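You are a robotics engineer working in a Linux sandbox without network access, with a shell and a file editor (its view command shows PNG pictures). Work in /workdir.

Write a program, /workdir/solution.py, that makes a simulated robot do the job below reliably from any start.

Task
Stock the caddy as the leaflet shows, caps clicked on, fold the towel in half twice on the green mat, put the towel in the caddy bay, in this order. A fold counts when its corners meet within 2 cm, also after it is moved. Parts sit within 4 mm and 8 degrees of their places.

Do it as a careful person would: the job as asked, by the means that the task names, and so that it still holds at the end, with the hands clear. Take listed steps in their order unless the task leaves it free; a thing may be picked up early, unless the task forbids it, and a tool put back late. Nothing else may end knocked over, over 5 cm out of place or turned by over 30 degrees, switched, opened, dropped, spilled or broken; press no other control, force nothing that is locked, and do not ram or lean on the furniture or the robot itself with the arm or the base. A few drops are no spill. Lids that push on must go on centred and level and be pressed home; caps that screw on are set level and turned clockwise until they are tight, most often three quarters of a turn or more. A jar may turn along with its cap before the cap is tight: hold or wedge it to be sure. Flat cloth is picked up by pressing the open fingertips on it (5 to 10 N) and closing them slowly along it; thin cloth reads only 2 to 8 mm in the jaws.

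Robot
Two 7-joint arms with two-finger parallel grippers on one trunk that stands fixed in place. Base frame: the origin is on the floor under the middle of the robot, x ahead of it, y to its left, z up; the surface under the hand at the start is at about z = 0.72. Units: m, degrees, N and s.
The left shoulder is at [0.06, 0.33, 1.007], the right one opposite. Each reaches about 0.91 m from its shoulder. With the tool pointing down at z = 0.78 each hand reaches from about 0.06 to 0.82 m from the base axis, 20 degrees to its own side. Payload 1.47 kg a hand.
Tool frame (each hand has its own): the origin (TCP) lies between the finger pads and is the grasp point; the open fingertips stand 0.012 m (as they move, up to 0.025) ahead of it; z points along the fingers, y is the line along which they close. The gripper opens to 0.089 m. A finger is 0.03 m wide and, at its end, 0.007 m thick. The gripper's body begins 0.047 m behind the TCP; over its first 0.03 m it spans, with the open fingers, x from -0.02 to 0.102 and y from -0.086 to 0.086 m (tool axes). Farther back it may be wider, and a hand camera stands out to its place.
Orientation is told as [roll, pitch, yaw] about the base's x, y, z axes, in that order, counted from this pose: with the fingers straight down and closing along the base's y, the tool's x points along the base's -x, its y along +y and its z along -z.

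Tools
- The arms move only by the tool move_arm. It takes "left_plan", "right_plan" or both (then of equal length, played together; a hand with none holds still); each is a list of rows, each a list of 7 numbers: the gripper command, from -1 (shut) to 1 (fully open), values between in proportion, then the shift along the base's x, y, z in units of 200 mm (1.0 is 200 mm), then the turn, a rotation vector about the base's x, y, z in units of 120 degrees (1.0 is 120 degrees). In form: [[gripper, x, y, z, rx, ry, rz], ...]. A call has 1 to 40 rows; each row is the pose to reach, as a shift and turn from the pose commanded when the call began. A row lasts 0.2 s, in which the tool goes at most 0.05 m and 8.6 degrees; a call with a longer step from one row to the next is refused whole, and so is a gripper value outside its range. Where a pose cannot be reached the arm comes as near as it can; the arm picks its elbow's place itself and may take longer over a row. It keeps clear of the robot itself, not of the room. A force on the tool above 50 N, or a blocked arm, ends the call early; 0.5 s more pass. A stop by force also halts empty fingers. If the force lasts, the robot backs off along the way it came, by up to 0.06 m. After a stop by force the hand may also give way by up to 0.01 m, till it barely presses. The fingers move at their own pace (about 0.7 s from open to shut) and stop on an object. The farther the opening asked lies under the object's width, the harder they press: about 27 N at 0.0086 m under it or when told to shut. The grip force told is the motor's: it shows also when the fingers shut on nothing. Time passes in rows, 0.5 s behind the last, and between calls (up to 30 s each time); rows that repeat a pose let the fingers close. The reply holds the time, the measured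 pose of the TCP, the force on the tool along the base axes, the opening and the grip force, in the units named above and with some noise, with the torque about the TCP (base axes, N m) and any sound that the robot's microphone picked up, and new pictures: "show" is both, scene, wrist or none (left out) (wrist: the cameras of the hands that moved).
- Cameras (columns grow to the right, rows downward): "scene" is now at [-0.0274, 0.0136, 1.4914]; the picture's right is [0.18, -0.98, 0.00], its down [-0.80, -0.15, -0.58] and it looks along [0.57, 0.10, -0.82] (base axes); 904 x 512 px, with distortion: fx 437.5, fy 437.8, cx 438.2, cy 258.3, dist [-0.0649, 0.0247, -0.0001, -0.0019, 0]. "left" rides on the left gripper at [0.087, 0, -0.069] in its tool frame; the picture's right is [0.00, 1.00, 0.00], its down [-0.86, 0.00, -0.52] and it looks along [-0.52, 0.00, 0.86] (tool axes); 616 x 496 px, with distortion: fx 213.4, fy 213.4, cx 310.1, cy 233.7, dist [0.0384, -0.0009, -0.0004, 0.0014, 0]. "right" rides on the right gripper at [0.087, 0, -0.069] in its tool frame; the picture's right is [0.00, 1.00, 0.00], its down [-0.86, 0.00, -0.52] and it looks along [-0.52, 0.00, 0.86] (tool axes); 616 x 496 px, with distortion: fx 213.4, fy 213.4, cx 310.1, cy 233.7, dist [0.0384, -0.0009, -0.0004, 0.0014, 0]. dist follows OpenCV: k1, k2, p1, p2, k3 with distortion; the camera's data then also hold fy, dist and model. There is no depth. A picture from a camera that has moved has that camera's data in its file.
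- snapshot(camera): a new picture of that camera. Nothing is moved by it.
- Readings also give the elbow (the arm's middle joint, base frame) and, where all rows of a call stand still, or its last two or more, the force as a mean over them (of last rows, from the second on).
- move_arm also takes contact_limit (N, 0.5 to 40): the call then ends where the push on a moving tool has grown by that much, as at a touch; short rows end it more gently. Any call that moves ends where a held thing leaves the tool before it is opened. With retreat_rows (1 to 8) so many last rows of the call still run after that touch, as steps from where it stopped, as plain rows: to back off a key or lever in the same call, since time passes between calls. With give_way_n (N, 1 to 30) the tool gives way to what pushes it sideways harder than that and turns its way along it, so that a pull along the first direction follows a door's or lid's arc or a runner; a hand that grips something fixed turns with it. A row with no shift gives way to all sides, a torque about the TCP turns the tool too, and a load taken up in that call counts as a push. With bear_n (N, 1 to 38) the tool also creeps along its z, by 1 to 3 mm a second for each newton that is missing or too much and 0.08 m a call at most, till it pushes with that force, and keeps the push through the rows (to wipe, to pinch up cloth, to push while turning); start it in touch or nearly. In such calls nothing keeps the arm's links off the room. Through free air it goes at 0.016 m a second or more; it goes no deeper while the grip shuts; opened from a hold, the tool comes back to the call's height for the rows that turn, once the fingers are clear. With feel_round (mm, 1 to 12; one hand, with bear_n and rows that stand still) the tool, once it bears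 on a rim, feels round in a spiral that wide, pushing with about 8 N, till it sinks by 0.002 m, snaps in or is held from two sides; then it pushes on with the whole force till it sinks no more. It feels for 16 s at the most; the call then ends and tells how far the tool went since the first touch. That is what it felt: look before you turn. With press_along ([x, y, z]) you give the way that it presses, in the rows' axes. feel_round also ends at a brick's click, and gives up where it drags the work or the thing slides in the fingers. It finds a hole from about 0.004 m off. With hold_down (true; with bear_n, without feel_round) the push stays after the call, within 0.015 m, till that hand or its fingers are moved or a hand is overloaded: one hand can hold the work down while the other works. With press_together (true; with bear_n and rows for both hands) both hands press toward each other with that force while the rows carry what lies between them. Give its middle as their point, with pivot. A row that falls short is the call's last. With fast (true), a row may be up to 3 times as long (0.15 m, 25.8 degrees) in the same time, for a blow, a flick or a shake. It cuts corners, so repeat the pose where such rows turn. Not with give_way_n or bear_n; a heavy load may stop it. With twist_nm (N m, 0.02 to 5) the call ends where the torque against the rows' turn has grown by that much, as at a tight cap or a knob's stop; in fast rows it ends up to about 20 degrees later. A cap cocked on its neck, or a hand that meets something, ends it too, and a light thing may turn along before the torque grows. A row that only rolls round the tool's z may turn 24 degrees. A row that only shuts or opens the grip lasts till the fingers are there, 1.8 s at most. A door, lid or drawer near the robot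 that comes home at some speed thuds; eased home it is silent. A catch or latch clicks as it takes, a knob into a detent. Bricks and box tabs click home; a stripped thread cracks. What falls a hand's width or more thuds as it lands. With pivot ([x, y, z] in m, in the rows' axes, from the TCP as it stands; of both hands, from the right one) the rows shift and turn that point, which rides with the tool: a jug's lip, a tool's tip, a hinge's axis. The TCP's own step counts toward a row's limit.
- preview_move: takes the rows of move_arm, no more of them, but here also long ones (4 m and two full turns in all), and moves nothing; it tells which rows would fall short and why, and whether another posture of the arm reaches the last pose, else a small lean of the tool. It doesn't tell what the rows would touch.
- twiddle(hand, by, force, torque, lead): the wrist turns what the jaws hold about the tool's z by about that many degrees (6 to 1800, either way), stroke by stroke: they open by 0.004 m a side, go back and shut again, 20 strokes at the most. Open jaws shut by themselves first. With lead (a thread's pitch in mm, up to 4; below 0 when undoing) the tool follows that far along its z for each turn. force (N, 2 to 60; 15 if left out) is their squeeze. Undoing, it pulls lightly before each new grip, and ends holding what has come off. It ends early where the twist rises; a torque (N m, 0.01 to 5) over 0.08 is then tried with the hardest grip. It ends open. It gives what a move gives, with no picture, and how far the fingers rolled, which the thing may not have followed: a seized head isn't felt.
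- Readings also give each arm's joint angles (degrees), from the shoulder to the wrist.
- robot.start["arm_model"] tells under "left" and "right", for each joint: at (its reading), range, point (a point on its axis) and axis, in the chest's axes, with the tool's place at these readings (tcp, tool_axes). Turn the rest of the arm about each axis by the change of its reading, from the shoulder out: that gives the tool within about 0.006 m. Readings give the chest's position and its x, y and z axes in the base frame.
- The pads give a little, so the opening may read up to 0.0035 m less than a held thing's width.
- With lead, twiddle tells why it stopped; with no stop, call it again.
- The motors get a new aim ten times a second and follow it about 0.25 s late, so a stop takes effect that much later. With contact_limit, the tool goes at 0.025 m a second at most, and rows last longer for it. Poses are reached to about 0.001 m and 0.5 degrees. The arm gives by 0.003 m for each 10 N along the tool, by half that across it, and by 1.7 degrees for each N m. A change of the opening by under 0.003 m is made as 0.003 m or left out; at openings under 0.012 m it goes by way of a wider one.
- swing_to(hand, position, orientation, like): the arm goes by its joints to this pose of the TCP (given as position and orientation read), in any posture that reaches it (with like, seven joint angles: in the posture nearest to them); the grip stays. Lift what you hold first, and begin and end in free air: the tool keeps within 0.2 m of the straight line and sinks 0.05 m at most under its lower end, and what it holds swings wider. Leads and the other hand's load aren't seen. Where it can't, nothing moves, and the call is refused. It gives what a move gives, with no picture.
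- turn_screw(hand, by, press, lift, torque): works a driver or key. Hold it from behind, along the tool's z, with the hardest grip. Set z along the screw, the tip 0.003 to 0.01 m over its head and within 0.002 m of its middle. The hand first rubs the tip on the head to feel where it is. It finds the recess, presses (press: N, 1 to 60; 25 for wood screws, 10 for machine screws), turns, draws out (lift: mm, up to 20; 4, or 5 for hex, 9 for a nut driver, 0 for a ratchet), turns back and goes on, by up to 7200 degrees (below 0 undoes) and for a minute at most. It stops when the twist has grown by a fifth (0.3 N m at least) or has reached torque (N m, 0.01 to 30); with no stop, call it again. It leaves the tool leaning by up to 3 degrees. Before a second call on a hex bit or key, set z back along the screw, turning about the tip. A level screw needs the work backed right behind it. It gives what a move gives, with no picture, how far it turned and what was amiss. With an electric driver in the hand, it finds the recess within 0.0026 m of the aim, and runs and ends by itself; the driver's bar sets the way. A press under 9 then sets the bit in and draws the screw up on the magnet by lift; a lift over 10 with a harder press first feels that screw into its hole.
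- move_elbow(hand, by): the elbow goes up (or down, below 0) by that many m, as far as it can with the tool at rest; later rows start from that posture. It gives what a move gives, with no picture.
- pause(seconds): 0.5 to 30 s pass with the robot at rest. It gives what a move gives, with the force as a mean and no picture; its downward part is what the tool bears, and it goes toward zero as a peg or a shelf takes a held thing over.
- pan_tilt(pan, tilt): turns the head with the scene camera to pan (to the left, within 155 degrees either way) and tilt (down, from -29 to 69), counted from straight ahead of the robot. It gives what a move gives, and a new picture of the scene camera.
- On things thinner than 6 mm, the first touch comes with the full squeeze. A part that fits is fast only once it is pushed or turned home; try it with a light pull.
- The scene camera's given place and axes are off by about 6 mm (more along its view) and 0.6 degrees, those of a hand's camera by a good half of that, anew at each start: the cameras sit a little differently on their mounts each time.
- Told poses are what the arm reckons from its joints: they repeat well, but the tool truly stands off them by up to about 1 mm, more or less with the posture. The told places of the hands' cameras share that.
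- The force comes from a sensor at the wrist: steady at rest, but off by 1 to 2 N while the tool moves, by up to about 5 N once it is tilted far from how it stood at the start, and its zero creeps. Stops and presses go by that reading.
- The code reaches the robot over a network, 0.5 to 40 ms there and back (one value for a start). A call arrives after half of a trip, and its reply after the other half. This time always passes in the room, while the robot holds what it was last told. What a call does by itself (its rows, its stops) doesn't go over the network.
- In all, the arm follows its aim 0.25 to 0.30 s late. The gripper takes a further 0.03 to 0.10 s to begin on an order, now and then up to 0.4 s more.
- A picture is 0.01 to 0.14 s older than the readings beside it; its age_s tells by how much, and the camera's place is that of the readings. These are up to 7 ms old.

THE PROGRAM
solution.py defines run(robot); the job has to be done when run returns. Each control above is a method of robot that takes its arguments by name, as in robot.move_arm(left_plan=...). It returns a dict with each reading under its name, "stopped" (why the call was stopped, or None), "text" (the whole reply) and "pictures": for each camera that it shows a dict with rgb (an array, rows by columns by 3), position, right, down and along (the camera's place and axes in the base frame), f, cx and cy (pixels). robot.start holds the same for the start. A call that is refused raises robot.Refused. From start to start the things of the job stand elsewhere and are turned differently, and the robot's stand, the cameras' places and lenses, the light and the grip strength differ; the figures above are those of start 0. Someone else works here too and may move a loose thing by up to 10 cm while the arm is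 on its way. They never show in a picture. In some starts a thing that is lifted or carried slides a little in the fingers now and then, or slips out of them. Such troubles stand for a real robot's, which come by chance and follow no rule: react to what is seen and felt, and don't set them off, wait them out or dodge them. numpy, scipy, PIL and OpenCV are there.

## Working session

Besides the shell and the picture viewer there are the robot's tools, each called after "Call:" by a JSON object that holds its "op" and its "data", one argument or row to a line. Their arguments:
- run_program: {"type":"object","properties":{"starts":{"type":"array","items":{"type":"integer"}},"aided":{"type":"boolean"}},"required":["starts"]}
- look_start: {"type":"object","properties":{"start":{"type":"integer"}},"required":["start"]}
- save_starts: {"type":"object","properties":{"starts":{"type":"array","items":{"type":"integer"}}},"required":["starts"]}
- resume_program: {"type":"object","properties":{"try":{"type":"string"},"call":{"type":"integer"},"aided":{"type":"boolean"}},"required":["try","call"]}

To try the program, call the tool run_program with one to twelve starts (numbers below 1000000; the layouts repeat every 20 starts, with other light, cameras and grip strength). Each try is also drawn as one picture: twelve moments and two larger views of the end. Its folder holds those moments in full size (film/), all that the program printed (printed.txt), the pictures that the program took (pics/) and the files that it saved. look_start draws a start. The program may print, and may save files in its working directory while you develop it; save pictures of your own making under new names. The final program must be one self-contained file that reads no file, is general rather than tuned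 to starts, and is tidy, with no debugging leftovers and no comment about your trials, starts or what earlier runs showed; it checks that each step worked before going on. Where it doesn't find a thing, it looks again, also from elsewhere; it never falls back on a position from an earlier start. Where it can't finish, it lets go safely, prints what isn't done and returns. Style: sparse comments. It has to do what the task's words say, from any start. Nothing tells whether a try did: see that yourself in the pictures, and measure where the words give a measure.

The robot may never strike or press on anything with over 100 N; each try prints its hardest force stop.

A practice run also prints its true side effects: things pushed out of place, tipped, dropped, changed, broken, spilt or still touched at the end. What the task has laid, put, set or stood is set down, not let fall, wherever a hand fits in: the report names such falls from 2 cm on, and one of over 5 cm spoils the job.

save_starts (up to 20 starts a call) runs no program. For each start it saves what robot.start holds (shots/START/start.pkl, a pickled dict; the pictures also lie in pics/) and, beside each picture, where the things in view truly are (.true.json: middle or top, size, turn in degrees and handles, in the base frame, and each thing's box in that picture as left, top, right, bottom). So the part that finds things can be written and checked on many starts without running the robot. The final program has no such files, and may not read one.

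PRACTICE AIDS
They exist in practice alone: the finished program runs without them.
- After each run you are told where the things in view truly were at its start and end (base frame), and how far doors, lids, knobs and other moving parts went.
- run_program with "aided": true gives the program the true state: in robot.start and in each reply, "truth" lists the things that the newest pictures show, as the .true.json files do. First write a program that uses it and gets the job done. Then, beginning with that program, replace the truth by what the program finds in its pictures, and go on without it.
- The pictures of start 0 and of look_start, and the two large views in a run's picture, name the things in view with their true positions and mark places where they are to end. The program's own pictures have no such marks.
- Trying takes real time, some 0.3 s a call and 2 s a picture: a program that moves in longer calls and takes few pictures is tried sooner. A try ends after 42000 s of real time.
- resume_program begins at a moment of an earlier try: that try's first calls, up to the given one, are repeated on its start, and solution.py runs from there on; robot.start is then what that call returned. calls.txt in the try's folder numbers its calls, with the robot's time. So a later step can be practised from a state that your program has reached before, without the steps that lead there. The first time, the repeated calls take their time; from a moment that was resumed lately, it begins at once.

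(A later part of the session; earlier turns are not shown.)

Call:
{"op": "run_program", "data": {
  "starts": [360,362,363,364,365,366,369,370,371,375,377,378],
  "aided": true
}}

```text
start 360: the program ran to its end; ended at 442 s after 248 calls; force stops 0; side effects: none; picture: runs/055_start360/film.png
truly, at the start (base frame, m): cleaning caddy middle [0.64, -0.042, 0.738], turned -91.0 degrees; air duster can middle [0.457, 0.109, 0.8], turned -141.0 degrees; wipes pot middle [0.469, -0.127, 0.761], turned 5.0 degrees; blue spray bottle middle [0.367, 0.034, 0.772], turned 158.0 degrees; green spray bottle middle [0.481, 0.011, 0.772], turned -17.0 degrees; swab tube middle [0.387, 0.1, 0.759], turned 162.0 degrees; keyboard brush middle [0.346, -0.156, 0.76], turned -71.0 degrees; label remover bottle middle [0.323, 0.108, 0.757], turned -101.0 degrees; blue spray cap middle [0.344, -0.104, 0.733], turned 50.0 degrees; green spray cap middle [0.372, -0.278, 0.733], turned -128.0 degrees; red spray cap middle [0.436, -0.066, 0.733], turned -24.0 degrees; teal pot lid middle [0.407, -0.209, 0.728], turned 98.0 degrees; towel middle [0.52, 0.37, 0.741], its own corners [[0.562, 0.406, 0.723], [0.575, 0.302, 0.741], [0.547, 0.266, 0.723], [0.405, 0.326, 0.723]], 25% lying open; green mat top [0.56, 0.35, 0.722], turned -90.0 degrees; caddy bay top [0.64, 0.028, 0.725], turned -91.0 degrees
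truly, at the end (base frame, m): cleaning caddy middle [0.64, -0.042, 0.738], turned -91.0 degrees; air duster can middle [0.458, 0.11, 0.801], turned -142.0 degrees; wipes pot middle [0.469, -0.127, 0.761], turned 5.0 degrees; blue spray bottle middle [0.367, 0.034, 0.772], turned 158.0 degrees; green spray bottle middle [0.481, 0.011, 0.772], turned -17.0 degrees; swab tube middle [0.387, 0.1, 0.759], turned 162.0 degrees; keyboard brush middle [0.346, -0.156, 0.76], turned -71.0 degrees; label remover bottle middle [0.323, 0.108, 0.757], turned -101.0 degrees; blue spray cap middle [0.344, -0.104, 0.733], turned 50.0 degrees; green spray cap middle [0.372, -0.278, 0.733], turned -128.0 degrees; red spray cap middle [0.436, -0.066, 0.733], turned -24.0 degrees; teal pot lid middle [0.407, -0.209, 0.728], turned 98.0 degrees; towel middle [0.637, 0.01, 0.733], its own corners [[0.565, -0.068, 0.728], [0.566, -0.061, 0.736], [0.559, -0.055, 0.733], [0.558, -0.062, 0.726]], 25% lying open; green mat top [0.56, 0.35, 0.722], turned -90.0 degrees; caddy bay top [0.64, 0.028, 0.725], turned -91.0 degrees

start 362: the program ran to its end; ended at 372 s after 218 calls; force stops 0; side effects: none; picture: runs/055_start362/film.png
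truly, at the start (base frame, m): cleaning caddy middle [0.645, -0.17, 0.738], turned -88.0 degrees; air duster can middle [0.42, 0.004, 0.8], turned -12.0 degrees; wipes pot middle [0.436, -0.22, 0.761], turned 5.0 degrees; blue spray bottle middle [0.393, -0.152, 0.772], turned -2.0 degrees; green spray bottle middle [0.479, -0.127, 0.772], turned -2.0 degrees; swab tube middle [0.351, -0.301, 0.759], turned 92.0 degrees; keyboard brush middle [0.384, -0.356, 0.76], turned -135.0 degrees; label remover bottle middle [0.39, -0.065, 0.757], turned 38.0 degrees; blue spray cap middle [0.34, -0.101, 0.733], turned 177.0 degrees; green spray cap middle [0.37, -0.242, 0.733], turned -146.0 degrees; red spray cap middle [0.327, -0.353, 0.733], turned -12.0 degrees; teal pot lid middle [0.472, -0.326, 0.728], turned -70.0 degrees; towel middle [0.505, 0.295, 0.74], its own corners [[0.535, 0.346, 0.723], [0.598, 0.261, 0.76], [0.581, 0.204, 0.723], [0.371, 0.29, 0.723]], 30% lying open; green mat top [0.56, 0.25, 0.722], turned -90.0 degrees; caddy bay top [0.643, -0.1, 0.725], turned -88.0 degrees
truly, at the end (base frame, m): cleaning caddy middle [0.645, -0.17, 0.738], turned -88.0 degrees; air duster can middle [0.42, 0.004, 0.8], turned -12.0 degrees; wipes pot middle [0.436, -0.22, 0.761], turned 5.0 degrees; blue spray bottle middle [0.393, -0.152, 0.772], turned -2.0 degrees; green spray bottle middle [0.479, -0.127, 0.772], turned -2.0 degrees; swab tube middle [0.351, -0.301, 0.759], turned 92.0 degrees; keyboard brush middle [0.384, -0.356, 0.76], turned -135.0 degrees; label remover bottle middle [0.39, -0.065, 0.757], turned 38.0 degrees; blue spray cap middle [0.34, -0.101, 0.733], turned 177.0 degrees; green spray cap middle [0.37, -0.242, 0.733], turned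 -146.0 degrees; red spray cap middle [0.327, -0.353, 0.733], turned -12.0 degrees; teal pot lid middle [0.472, -0.326, 0.728], turned -70.0 degrees; towel middle [0.624, -0.046, 0.742], its own corners [[0.681, -0.024, 0.739], [0.672, -0.049, 0.726], [0.546, 0.091, 0.723], [0.555, 0.093, 0.726]], 30% lying open; green mat top [0.56, 0.25, 0.722], turned -90.0 degrees; caddy bay top [0.643, -0.1, 0.725], turned -88.0 degrees

start 363: the program ran to its end; ended at 318 s after 159 calls; force stops 0; side effects: kit towel is still touched; picture: runs/055_start363/film.png
truly, at the start (base frame, m): cleaning caddy middle [0.641, -0.196, 0.738], turned -93.0 degrees; air duster can middle [0.468, -0.001, 0.8], turned 73.0 degrees; wipes pot middle [0.439, -0.258, 0.761], turned 18.0 degrees; blue spray bottle middle [0.473, -0.161, 0.772], turned -34.0 degrees; green spray bottle middle [0.407, -0.075, 0.772], turned 11.0 degrees; swab tube middle [0.347, -0.109, 0.759], turned -91.0 degrees; keyboard brush middle [0.395, -0.354, 0.76], turned -154.0 degrees; label remover bottle middle [0.465, -0.101, 0.757], turned 14.0 degrees; blue spray cap middle [0.333, -0.241, 0.733], turned 173.0 degrees; green spray cap middle [0.455, -0.341, 0.733], turned 17.0 degrees; red spray cap middle [0.407, -0.164, 0.733], turned -59.0 degrees; teal pot lid middle [0.332, -0.345, 0.728], turned -174.0 degrees; towel middle [0.565, 0.224, 0.74], its own corners [[0.59, 0.273, 0.723], [0.652, 0.198, 0.754], [0.633, 0.128, 0.723], [0.428, 0.217, 0.723]], 29% lying open; green mat top [0.56, 0.25, 0.722], turned -90.0 degrees; caddy bay top [0.645, -0.126, 0.725], turned -93.0 degrees
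truly, at the end (base frame, m): cleaning caddy middle [0.641, -0.196, 0.738], turned -93.0 degrees; air duster can middle [0.468, -0.001, 0.8], turned 73.0 degrees; wipes pot middle [0.439, -0.258, 0.761], turned 18.0 degrees; blue spray bottle middle [0.473, -0.161, 0.772], turned -34.0 degrees; green spray bottle middle [0.407, -0.075, 0.772], turned 11.0 degrees; swab tube middle [0.347, -0.109, 0.759], turned -91.0 degrees; keyboard brush middle [0.395, -0.354, 0.76], turned -154.0 degrees; label remover bottle middle [0.465, -0.101, 0.757], turned 14.0 degrees; blue spray cap middle [0.333, -0.241, 0.733], turned 173.0 degrees; green spray cap middle [0.455, -0.341, 0.733], turned 17.0 degrees; red spray cap middle [0.407, -0.164, 0.733], turned -59.0 degrees; teal pot lid middle [0.332, -0.345, 0.728], turned -174.0 degrees; towel middle [0.536, 0.242, 0.726], its own corners [[0.333, 0.172, 0.754], [0.419, 0.436, 0.725], [0.734, 0.288, 0.723], [0.664, 0.108, 0.725]], 87% lying open; green mat top [0.56, 0.25, 0.722], turned -90.0 degrees; caddy bay top [0.645, -0.126, 0.725], turned -93.0 degrees

start 364: the program ran to its end; ended at 708 s after 386 calls; force stops 0; side effects: none; picture: runs/055_start364/film.png
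truly, at the start (base frame, m): cleaning caddy middle [0.712, -0.107, 0.738], turned -90.0 degrees; air duster can middle [0.504, 0.025, 0.8], turned -10.0 degrees; wipes pot middle [0.51, -0.196, 0.761], turned 1.0 degrees; blue spray bottle middle [0.426, -0.161, 0.772], turned 122.0 degrees; green spray bottle middle [0.491, -0.116, 0.772], turned -172.0 degrees; swab tube middle [0.429, 0.027, 0.759], turned 146.0 degrees; keyboard brush middle [0.558, -0.055, 0.76], turned -102.0 degrees; label remover bottle middle [0.433, -0.075, 0.757], turned -59.0 degrees; blue spray cap middle [0.378, 0.045, 0.733], turned -86.0 degrees; green spray cap middle [0.376, -0.075, 0.733], turned 171.0 degrees; red spray cap middle [0.404, -0.221, 0.733], turned 87.0 degrees; teal pot lid middle [0.417, -0.298, 0.728], turned -109.0 degrees; towel middle [0.621, 0.333, 0.74], its own corners [[0.655, 0.371, 0.723], [0.702, 0.286, 0.728], [0.678, 0.247, 0.726], [0.483, 0.344, 0.723]], 30% lying open; green mat top [0.61, 0.3, 0.722], turned -90.0 degrees; caddy bay top [0.712, -0.037, 0.725], turned -90.0 degrees
truly, at the end (base frame, m): cleaning caddy middle [0.712, -0.107, 0.738], turned -90.0 degrees; air duster can middle [0.505, 0.026, 0.801], turned -11.0 degrees; wipes pot middle [0.51, -0.196, 0.761], turned 1.0 degrees; blue spray bottle middle [0.426, -0.161, 0.772], turned 122.0 degrees; green spray bottle middle [0.491, -0.116, 0.772], turned -172.0 degrees; swab tube middle [0.429, 0.027, 0.759], turned 146.0 degrees; keyboard brush middle [0.558, -0.055, 0.76], turned -102.0 degrees; label remover bottle middle [0.433, -0.075, 0.757], turned -59.0 degrees; blue spray cap middle [0.378, 0.045, 0.733], turned -86.0 degrees; green spray cap middle [0.376, -0.075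, 0.733], turned 171.0 degrees; red spray cap middle [0.404, -0.221, 0.733], turned 87.0 degrees; teal pot lid middle [0.417, -0.298, 0.728], turned -109.0 degrees; towel middle [0.533, 0.443, 0.731], its own corners [[0.603, 0.371, 0.728], [0.588, 0.384, 0.732], [0.605, 0.371, 0.736], [0.6, 0.377, 0.728]], 24% lying open; green mat top [0.61, 0.3, 0.722], turned -90.0 degrees; caddy bay top [0.712, -0.037, 0.725], turned -90.0 degrees
Looking again: the fingers did not get all layers.
Looking again: the fingers did not get all layers.
Looking again: the fingers did not get all layers.
Looking again: the fingers did not get all layers.
Looking again: the fingers did not get all layers.
Looking again: the fingers did not get all layers.

start 365: the program ran to its end; ended at 532 s after 295 calls; force stops 0; side effects: none; picture: runs/055_start365/film.png
truly, at the start (base frame, m): cleaning caddy middle [0.7, -0.185, 0.738], turned -89.0 degrees; air duster can middle [0.458, -0.03, 0.8], turned -7.0 degrees; wipes pot middle [0.449, -0.215, 0.761], turned -173.0 degrees; blue spray bottle middle [0.54, -0.165, 0.772], turned -4.0 degrees; green spray bottle middle [0.473, -0.101, 0.772], turned 92.0 degrees; swab tube middle [0.428, -0.155, 0.759], turned -88.0 degrees; keyboard brush middle [0.49, -0.297, 0.76], turned 47.0 degrees; label remover bottle middle [0.39, -0.03, 0.757], turned 13.0 degrees; blue spray cap middle [0.523, -0.03, 0.733], turned -146.0 degrees; green spray cap middle [0.517, -0.238, 0.733], turned 106.0 degrees; red spray cap middle [0.408, -0.314, 0.733], turned -41.0 degrees; teal pot lid middle [0.49, -0.371, 0.728], turned 178.0 degrees; towel middle [0.615, 0.231, 0.74], its own corners [[0.645, 0.286, 0.723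], [0.687, 0.172, 0.748], [0.696, 0.148, 0.723], [0.453, 0.239, 0.723]], 32% lying open; green mat top [0.61, 0.25, 0.722], turned -90.0 degrees; caddy bay top [0.699, -0.115, 0.725], turned -89.0 degrees
truly, at the end (base frame, m): cleaning caddy middle [0.7, -0.185, 0.738], turned -89.0 degrees; air duster can middle [0.458, -0.03, 0.8], turned -7.0 degrees; wipes pot middle [0.449, -0.215, 0.761], turned -173.0 degrees; blue spray bottle middle [0.54, -0.165, 0.772], turned -4.0 degrees; green spray bottle middle [0.473, -0.101, 0.772], turned 92.0 degrees; swab tube middle [0.428, -0.155, 0.759], turned -88.0 degrees; keyboard brush middle [0.49, -0.297, 0.76], turned 47.0 degrees; label remover bottle middle [0.39, -0.03, 0.757], turned 13.0 degrees; green spray cap middle [0.517, -0.238, 0.733], turned 106.0 degrees; red spray cap middle [0.408, -0.314, 0.733], turned -41.0 degrees; teal pot lid middle [0.49, -0.371, 0.728], turned 178.0 degrees; towel middle [0.693, -0.134, 0.732], its own corners [[0.783, -0.068, 0.73], [0.774, -0.072, 0.727], [0.784, -0.081, 0.726], [0.785, -0.073, 0.739]], 25% lying open; green mat top [0.61, 0.25, 0.722], turned -90.0 degrees; caddy bay top [0.699, -0.115, 0.725], turned -89.0 degrees

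start 366: the program ran to its end; ended at 423 s after 154 calls; force stops 0; side effects: kit towel is still touched; picture: runs/055_start366/film.png
truly, at the start (base frame, m): cleaning caddy middle [0.735, -0.253, 0.738], turned -86.0 degrees; air duster can middle [0.465, -0.091, 0.8], turned 73.0 degrees; wipes pot middle [0.559, -0.374, 0.761], turned -7.0 degrees; blue spray bottle middle [0.554, -0.262, 0.772], turned -156.0 degrees; green spray bottle middle [0.55, -0.121, 0.772], turned -168.0 degrees; swab tube middle [0.481, -0.355, 0.759], turned -14.0 degrees; keyboard brush middle [0.423, -0.186, 0.76], turned -38.0 degrees; label remover bottle middle [0.487, -0.176, 0.757], turned -178.0 degrees; blue spray cap middle [0.555, -0.185, 0.733], turned 131.0 degrees; green spray cap middle [0.489, -0.267, 0.733], turned -48.0 degrees; red spray cap middle [0.446, -0.414, 0.733], turned -52.0 degrees; teal pot lid middle [0.557, -0.458, 0.728], turned -10.0 degrees; towel middle [0.63, 0.098, 0.74], its own corners [[0.65, 0.141, 0.723], [0.716, 0.068, 0.752], [0.704, 0.002, 0.723], [0.507, 0.107, 0.723]], 29% lying open; green mat top [0.66, 0.15, 0.722], turned -90.0 degrees; caddy bay top [0.729, -0.184, 0.725], turned -86.0 degrees
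truly, at the end (base frame, m): cleaning caddy middle [0.737, -0.254, 0.738], turned -86.0 degrees; air duster can middle [0.566, -0.06, 0.747], turned -11.0 degrees; wipes pot middle [0.559, -0.374, 0.761], turned -7.0 degrees; blue spray bottle middle [0.554, -0.262, 0.772], turned -156.0 degrees; green spray bottle middle [0.576, -0.162, 0.772], turned -176.0 degrees; swab tube middle [0.481, -0.355, 0.759], turned -14.0 degrees; keyboard brush middle [0.423, -0.186, 0.76], turned -38.0 degrees; label remover bottle middle [0.487, -0.176, 0.757], turned -178.0 degrees; blue spray cap middle [0.554, -0.186, 0.733], turned 130.0 degrees; green spray cap middle [0.489, -0.267, 0.733], turned -48.0 degrees; red spray cap middle [0.446, -0.414, 0.733], turned -52.0 degrees; teal pot lid middle [0.557, -0.458, 0.728], turned -10.0 degrees; towel middle [0.692, 0.155, 0.732], its own corners [[0.607, -0.054, 0.744], [0.606, 0.141, 0.725], [0.865, 0.309, 0.76], [0.683, 0.13, 0.723]], 37% lying open; green mat top [0.66, 0.15, 0.722], turned -90.0 degrees; caddy bay top [0.732, -0.184, 0.725], turned -86.0 degrees
Looking again: no corner of the towel came free.

start 369: the program ran to its end; ended at 401 s after 214 calls; force stops 1, the hardest at 55 N; side effects: kit towel is still touched; picture: runs/055_start369/film.png
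truly, at the start (base frame, m): cleaning caddy middle [0.631, -0.169, 0.738], turned 88.0 degrees; air duster can middle [0.461, 0.017, 0.8], turned -13.0 degrees; wipes pot middle [0.429, -0.263, 0.761], turned 1.0 degrees; blue spray bottle middle [0.391, -0.149, 0.772], turned -78.0 degrees; green spray bottle middle [0.466, -0.053, 0.772], turned -83.0 degrees; swab tube middle [0.394, -0.005, 0.759], turned -16.0 degrees; keyboard brush middle [0.354, -0.305, 0.76], turned -98.0 degrees; label remover bottle middle [0.354, -0.091, 0.757], turned -143.0 degrees; blue spray cap middle [0.481, -0.135, 0.733], turned 1.0 degrees; green spray cap middle [0.336, -0.21, 0.733], turned 55.0 degrees; red spray cap middle [0.321, -0.372, 0.733], turned -138.0 degrees; teal pot lid middle [0.445, -0.343, 0.728], turned -147.0 degrees; towel middle [0.544, 0.229, 0.745], its own corners [[0.581, 0.255, 0.723], [0.578, 0.144, 0.744], [0.582, 0.116, 0.725], [0.492, 0.307, 0.79]], 21% lying open; caddy bay top [0.629, -0.239, 0.725], turned 88.0 degrees
truly, at the end (base frame, m): cleaning caddy middle [0.631, -0.169, 0.738], turned 88.0 degrees; air duster can middle [0.461, 0.017, 0.801], turned -16.0 degrees; wipes pot middle [0.429, -0.263, 0.761], turned 1.0 degrees; blue spray bottle middle [0.391, -0.149, 0.772], turned -78.0 degrees; green spray bottle middle [0.466, -0.053, 0.772], turned -83.0 degrees; swab tube middle [0.394, -0.005, 0.759], turned -16.0 degrees; keyboard brush middle [0.354, -0.305, 0.76], turned -98.0 degrees; label remover bottle middle [0.354, -0.091, 0.757], turned -143.0 degrees; blue spray cap middle [0.481, -0.135, 0.733], turned 1.0 degrees; green spray cap middle [0.336, -0.21, 0.733], turned 55.0 degrees; red spray cap middle [0.321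, -0.372, 0.733], turned -138.0 degrees; teal pot lid middle [0.445, -0.343, 0.728], turned -147.0 degrees; towel middle [0.678, 0.343, 0.746], its own corners [[0.738, 0.363, 0.746], [0.698, 0.4, 0.753], [0.747, 0.414, 0.737], [0.606, 0.271, 0.76]], 15% lying open; green mat top [0.56, 0.25, 0.722], turned -90.0 degrees; caddy bay top [0.629, -0.239, 0.725], turned 88.0 degrees
Looking again: no corner of the towel came free.
Looking again: a hand did not get there.

start 370: the program ran to its end; ended at 488 s after 273 calls; force stops 0; side effects: none; picture: runs/055_start370/film.png
truly, at the start (base frame, m): cleaning caddy middle [0.755, -0.104, 0.738], turned -89.0 degrees; air duster can middle [0.54, 0.046, 0.8], turned -5.0 degrees; wipes pot middle [0.565, -0.176, 0.761], turned -11.0 degrees; blue spray bottle middle [0.568, -0.1, 0.772], turned -2.0 degrees; green spray bottle middle [0.56, -0.028, 0.772], turned -45.0 degrees; swab tube middle [0.438, -0.042, 0.759], turned 131.0 degrees; keyboard brush middle [0.481, -0.299, 0.76], turned 176.0 degrees; label remover bottle middle [0.469, 0.014, 0.757], turned 67.0 degrees; blue spray cap middle [0.5, -0.192, 0.733], turned 155.0 degrees; green spray cap middle [0.487, -0.121, 0.733], turned -139.0 degrees; red spray cap middle [0.43, -0.222, 0.733], turned -71.0 degrees; teal pot lid middle [0.544, -0.27, 0.728], turned -122.0 degrees; towel middle [0.651, 0.348, 0.741], its own corners [[0.686, 0.389, 0.723], [0.717, 0.287, 0.736], [0.708, 0.254, 0.723], [0.525, 0.357, 0.723]], 28% lying open; green mat top [0.66, 0.3, 0.722], turned -90.0 degrees; caddy bay top [0.753, -0.034, 0.725], turned -89.0 degrees
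truly, at the end (base frame, m): cleaning caddy middle [0.755, -0.104, 0.738], turned -89.0 degrees; air duster can middle [0.54, 0.046, 0.8], turned -5.0 degrees; wipes pot middle [0.565, -0.176, 0.761], turned -11.0 degrees; blue spray bottle middle [0.568, -0.1, 0.772], turned -2.0 degrees; green spray bottle middle [0.56, -0.028, 0.772], turned -45.0 degrees; swab tube middle [0.438, -0.042, 0.759], turned 131.0 degrees; keyboard brush middle [0.481, -0.299, 0.76], turned 176.0 degrees; label remover bottle middle [0.469, 0.014, 0.757], turned 67.0 degrees; blue spray cap middle [0.5, -0.192, 0.733], turned 155.0 degrees; green spray cap middle [0.487, -0.121, 0.733], turned -139.0 degrees; red spray cap middle [0.43, -0.222, 0.733], turned -71.0 degrees; teal pot lid middle [0.544, -0.27, 0.728], turned -122.0 degrees; towel middle [0.754, -0.039, 0.732], its own corners [[0.686, -0.13, 0.729], [0.687, -0.094, 0.736], [0.679, -0.109, 0.736], [0.676, -0.122, 0.726]], 25% lying open; green mat top [0.66, 0.3, 0.722], turned -90.0 degrees; caddy bay top [0.753, -0.034, 0.725], turned -89.0 degrees
Looking again: a hand did not get there.
Looking again: a hand did not get there.

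start 371: the program ran to its end; ended at 426 s after 249 calls; force stops 0; side effects: none; picture: runs/055_start371/film.png
truly, at the start (base frame, m): cleaning caddy middle [0.648, -0.208, 0.738], turned -92.0 degrees; air duster can middle [0.444, -0.073, 0.8], turned 5.0 degrees; wipes pot middle [0.465, -0.314, 0.761], turned 143.0 degrees; blue spray bottle middle [0.389, -0.174, 0.772], turned 22.0 degrees; green spray bottle middle [0.466, -0.202, 0.772], turned -15.0 degrees; swab tube middle [0.411, -0.233, 0.759], turned -4.0 degrees; keyboard brush middle [0.387, -0.323, 0.76], turned -53.0 degrees; label remover bottle middle [0.459, -0.138, 0.757], turned -73.0 degrees; blue spray cap middle [0.348, -0.09, 0.733], turned 55.0 degrees; green spray cap middle [0.335, -0.405, 0.733], turned -4.0 degrees; red spray cap middle [0.347, -0.239, 0.733], turned 142.0 degrees; teal pot lid middle [0.43, -0.395, 0.728], turned 97.0 degrees; towel middle [0.527, 0.119, 0.74], its own corners [[0.548, 0.159, 0.723], [0.592, 0.056, 0.742], [0.606, 0.028, 0.729], [0.427, 0.14, 0.723]], 27% lying open; green mat top [0.56, 0.2, 0.722], turned -90.0 degrees; caddy bay top [0.65, -0.138, 0.725], turned -92.0 degrees
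truly, at the end (base frame, m): cleaning caddy middle [0.648, -0.208, 0.738], turned -92.0 degrees; air duster can middle [0.444, -0.073, 0.8], turned 5.0 degrees; wipes pot middle [0.465, -0.314, 0.761], turned 143.0 degrees; blue spray bottle middle [0.389, -0.174, 0.772], turned 22.0 degrees; green spray bottle middle [0.466, -0.202, 0.772], turned -15.0 degrees; swab tube middle [0.411, -0.233, 0.759], turned -4.0 degrees; keyboard brush middle [0.387, -0.323, 0.76], turned -53.0 degrees; label remover bottle middle [0.459, -0.138, 0.757], turned -73.0 degrees; blue spray cap middle [0.348, -0.09, 0.733], turned 55.0 degrees; green spray cap middle [0.335, -0.405, 0.733], turned -4.0 degrees; red spray cap middle [0.347, -0.239, 0.733], turned 142.0 degrees; teal pot lid middle [0.43, -0.395, 0.728], turned 97.0 degrees; towel middle [0.648, -0.14, 0.73], its own corners [[0.575, -0.231, 0.726], [0.578, -0.222, 0.732], [0.572, -0.214, 0.729], [0.569, -0.212, 0.727]], 26% lying open; green mat top [0.56, 0.2, 0.722], turned -90.0 degrees; caddy bay top [0.65, -0.138, 0.725], turned -92.0 degrees

start 375: the program ran to its end; ended at 361 s after 205 calls; force stops 0; side effects: none; picture: runs/055_start375/film.png
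truly, at the start (base frame, m): cleaning caddy middle [0.651, -0.126, 0.738], turned -92.0 degrees; air duster can middle [0.465, -0.022, 0.8], turned -8.0 degrees; wipes pot middle [0.413, -0.218, 0.761], turned 5.0 degrees; blue spray bottle middle [0.478, -0.119, 0.772], turned -7.0 degrees; green spray bottle middle [0.485, 0.048, 0.772], turned 103.0 degrees; swab tube middle [0.422, -0.13, 0.759], turned -150.0 degrees; keyboard brush middle [0.372, 0.018, 0.76], turned -93.0 degrees; label remover bottle middle [0.386, -0.075, 0.757], turned -169.0 degrees; blue spray cap middle [0.335, -0.034, 0.733], turned 3.0 degrees; green spray cap middle [0.365, -0.155, 0.733], turned -125.0 degrees; red spray cap middle [0.341, -0.326, 0.733], turned -68.0 degrees; teal pot lid middle [0.42, -0.298, 0.728], turned 41.0 degrees; towel middle [0.565, 0.334, 0.741], its own corners [[0.599, 0.368, 0.723], [0.631, 0.27, 0.746], [0.583, 0.212, 0.723], [0.521, 0.312, 0.761]], 25% lying open; green mat top [0.56, 0.3, 0.722], turned -90.0 degrees; caddy bay top [0.655, -0.056, 0.725], turned -92.0 degrees
truly, at the end (base frame, m): cleaning caddy middle [0.651, -0.126, 0.738], turned -92.0 degrees; air duster can middle [0.465, -0.022, 0.8], turned -8.0 degrees; wipes pot middle [0.413, -0.218, 0.761], turned 5.0 degrees; blue spray bottle middle [0.478, -0.119, 0.772], turned -7.0 degrees; green spray bottle middle [0.485, 0.048, 0.772], turned 103.0 degrees; swab tube middle [0.422, -0.13, 0.759], turned -150.0 degrees; keyboard brush middle [0.372, 0.018, 0.76], turned -93.0 degrees; label remover bottle middle [0.386, -0.075, 0.757], turned -169.0 degrees; blue spray cap middle [0.335, -0.034, 0.733], turned 3.0 degrees; green spray cap middle [0.365, -0.155, 0.733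], turned -125.0 degrees; red spray cap middle [0.341, -0.326, 0.733], turned -68.0 degrees; teal pot lid middle [0.42, -0.298, 0.728], turned 41.0 degrees; towel middle [0.391, 0.366, 0.728], its own corners [[0.454, 0.212, 0.723], [0.452, 0.505, 0.723], [0.494, 0.504, 0.723], [0.453, 0.21, 0.73]], 45% lying open; green mat top [0.56, 0.3, 0.722], turned -90.0 degrees; caddy bay top [0.655, -0.056, 0.725], turned -92.0 degrees
Looking again: the fingers caught no cloth.
Looking again: the towel is not where it was.

start 377: the program ran to its end; ended at 399 s after 228 calls; force stops 0; side effects: none; picture: runs/055_start377/film.png
truly, at the start (base frame, m): cleaning caddy middle [0.645, -0.308, 0.738], turned -89.0 degrees; air duster can middle [0.463, -0.149, 0.8], turned -7.0 degrees; wipes pot middle [0.468, -0.441, 0.761], turned -11.0 degrees; blue spray bottle middle [0.362, -0.391, 0.772], turned -86.0 degrees; green spray bottle middle [0.481, -0.323, 0.772], turned 175.0 degrees; swab tube middle [0.335, -0.276, 0.759], turned -61.0 degrees; keyboard brush middle [0.399, -0.442, 0.76], turned 94.0 degrees; label remover bottle middle [0.469, -0.215, 0.757], turned 117.0 degrees; blue spray cap middle [0.431, -0.516, 0.733], turned 69.0 degrees; green spray cap middle [0.359, -0.176, 0.733], turned -107.0 degrees; red spray cap middle [0.407, -0.326, 0.733], turned -163.0 degrees; teal pot lid middle [0.335, -0.48, 0.728], turned -79.0 degrees; towel middle [0.571, 0.037, 0.741], its own corners [[0.601, 0.079, 0.723], [0.619, -0.04, 0.736], [0.638, -0.054, 0.723], [0.43, 0.056, 0.723]], 30% lying open; green mat top [0.56, 0.1, 0.722], turned -90.0 degrees; caddy bay top [0.644, -0.238, 0.725], turned -89.0 degrees
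truly, at the end (base frame, m): cleaning caddy middle [0.645, -0.308, 0.738], turned -89.0 degrees; air duster can middle [0.463, -0.149, 0.8], turned -7.0 degrees; wipes pot middle [0.468, -0.441, 0.761], turned -11.0 degrees; blue spray bottle middle [0.362, -0.391, 0.772], turned -86.0 degrees; green spray bottle middle [0.481, -0.323, 0.772], turned 175.0 degrees; swab tube middle [0.335, -0.276, 0.759], turned -61.0 degrees; keyboard brush middle [0.399, -0.442, 0.76], turned 94.0 degrees; label remover bottle middle [0.469, -0.215, 0.757], turned 117.0 degrees; blue spray cap middle [0.431, -0.516, 0.733], turned 69.0 degrees; green spray cap middle [0.359, -0.176, 0.733], turned -107.0 degrees; red spray cap middle [0.407, -0.326, 0.733], turned -163.0 degrees; teal pot lid middle [0.335, -0.48, 0.728], turned -79.0 degrees; towel middle [0.646, -0.25, 0.729], its own corners [[0.572, -0.337, 0.729], [0.577, -0.326, 0.735], [0.57, -0.322, 0.734], [0.565, -0.331, 0.726]], 27% lying open; green mat top [0.56, 0.1, 0.722], turned -90.0 degrees; caddy bay top [0.644, -0.238, 0.725], turned -89.0 degrees

start 378: the program ran to its end; ended at 380 s after 222 calls; force stops 0; side effects: none; picture: runs/055_start378/film.png
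truly, at the start (base frame, m): cleaning caddy middle [0.634, -0.146, 0.738], turned -91.0 degrees; air duster can middle [0.434, -0.009, 0.8], turned 8.0 degrees; wipes pot middle [0.388, -0.179, 0.761], turned 2.0 degrees; blue spray bottle middle [0.45, -0.16, 0.772], turned -5.0 degrees; green spray bottle middle [0.465, -0.092, 0.772], turned 104.0 degrees; swab tube middle [0.323, -0.145, 0.759], turned -115.0 degrees; keyboard brush middle [0.378, -0.253, 0.76], turned 62.0 degrees; label remover bottle middle [0.343, 0.007, 0.757], turned 145.0 degrees; blue spray cap middle [0.405, -0.097, 0.733], turned 50.0 degrees; green spray cap middle [0.306, -0.245, 0.733], turned -175.0 degrees; red spray cap middle [0.369, -0.311, 0.733], turned -113.0 degrees; teal pot lid middle [0.44, -0.32, 0.728], turned 102.0 degrees; towel middle [0.564, 0.293, 0.741], its own corners [[0.566, 0.339, 0.723], [0.655, 0.287, 0.743], [0.652, 0.234, 0.723], [0.421, 0.245, 0.723]], 30% lying open; green mat top [0.56, 0.25, 0.722], turned -90.0 degrees; caddy bay top [0.635, -0.076, 0.725], turned -91.0 degrees
truly, at the end (base frame, m): cleaning caddy middle [0.634, -0.146, 0.738], turned -91.0 degrees; air duster can middle [0.434, -0.009, 0.801], turned 8.0 degrees; wipes pot middle [0.388, -0.179, 0.761], turned 2.0 degrees; blue spray bottle middle [0.45, -0.16, 0.772], turned -5.0 degrees; green spray bottle middle [0.465, -0.092, 0.772], turned 104.0 degrees; swab tube middle [0.323, -0.145, 0.759], turned -115.0 degrees; keyboard brush middle [0.378, -0.253, 0.76], turned 62.0 degrees; label remover bottle middle [0.389, 0.008, 0.734], turned -62.0 degrees; blue spray cap middle [0.405, -0.097, 0.733], turned 50.0 degrees; green spray cap middle [0.306, -0.245, 0.733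], turned -175.0 degrees; red spray cap middle [0.369, -0.311, 0.733], turned -113.0 degrees; teal pot lid middle [0.44, -0.32, 0.728], turned 102.0 degrees; towel middle [0.623, -0.078, 0.73], its own corners [[0.71, -0.006, 0.728], [0.714, -0.023, 0.728], [0.688, 0.005, 0.726], [0.703, 0.0, 0.732]], 26% lying open; green mat top [0.56, 0.25, 0.722], turned -90.0 degrees; caddy bay top [0.635, -0.076, 0.725], turned -91.0 degrees
```

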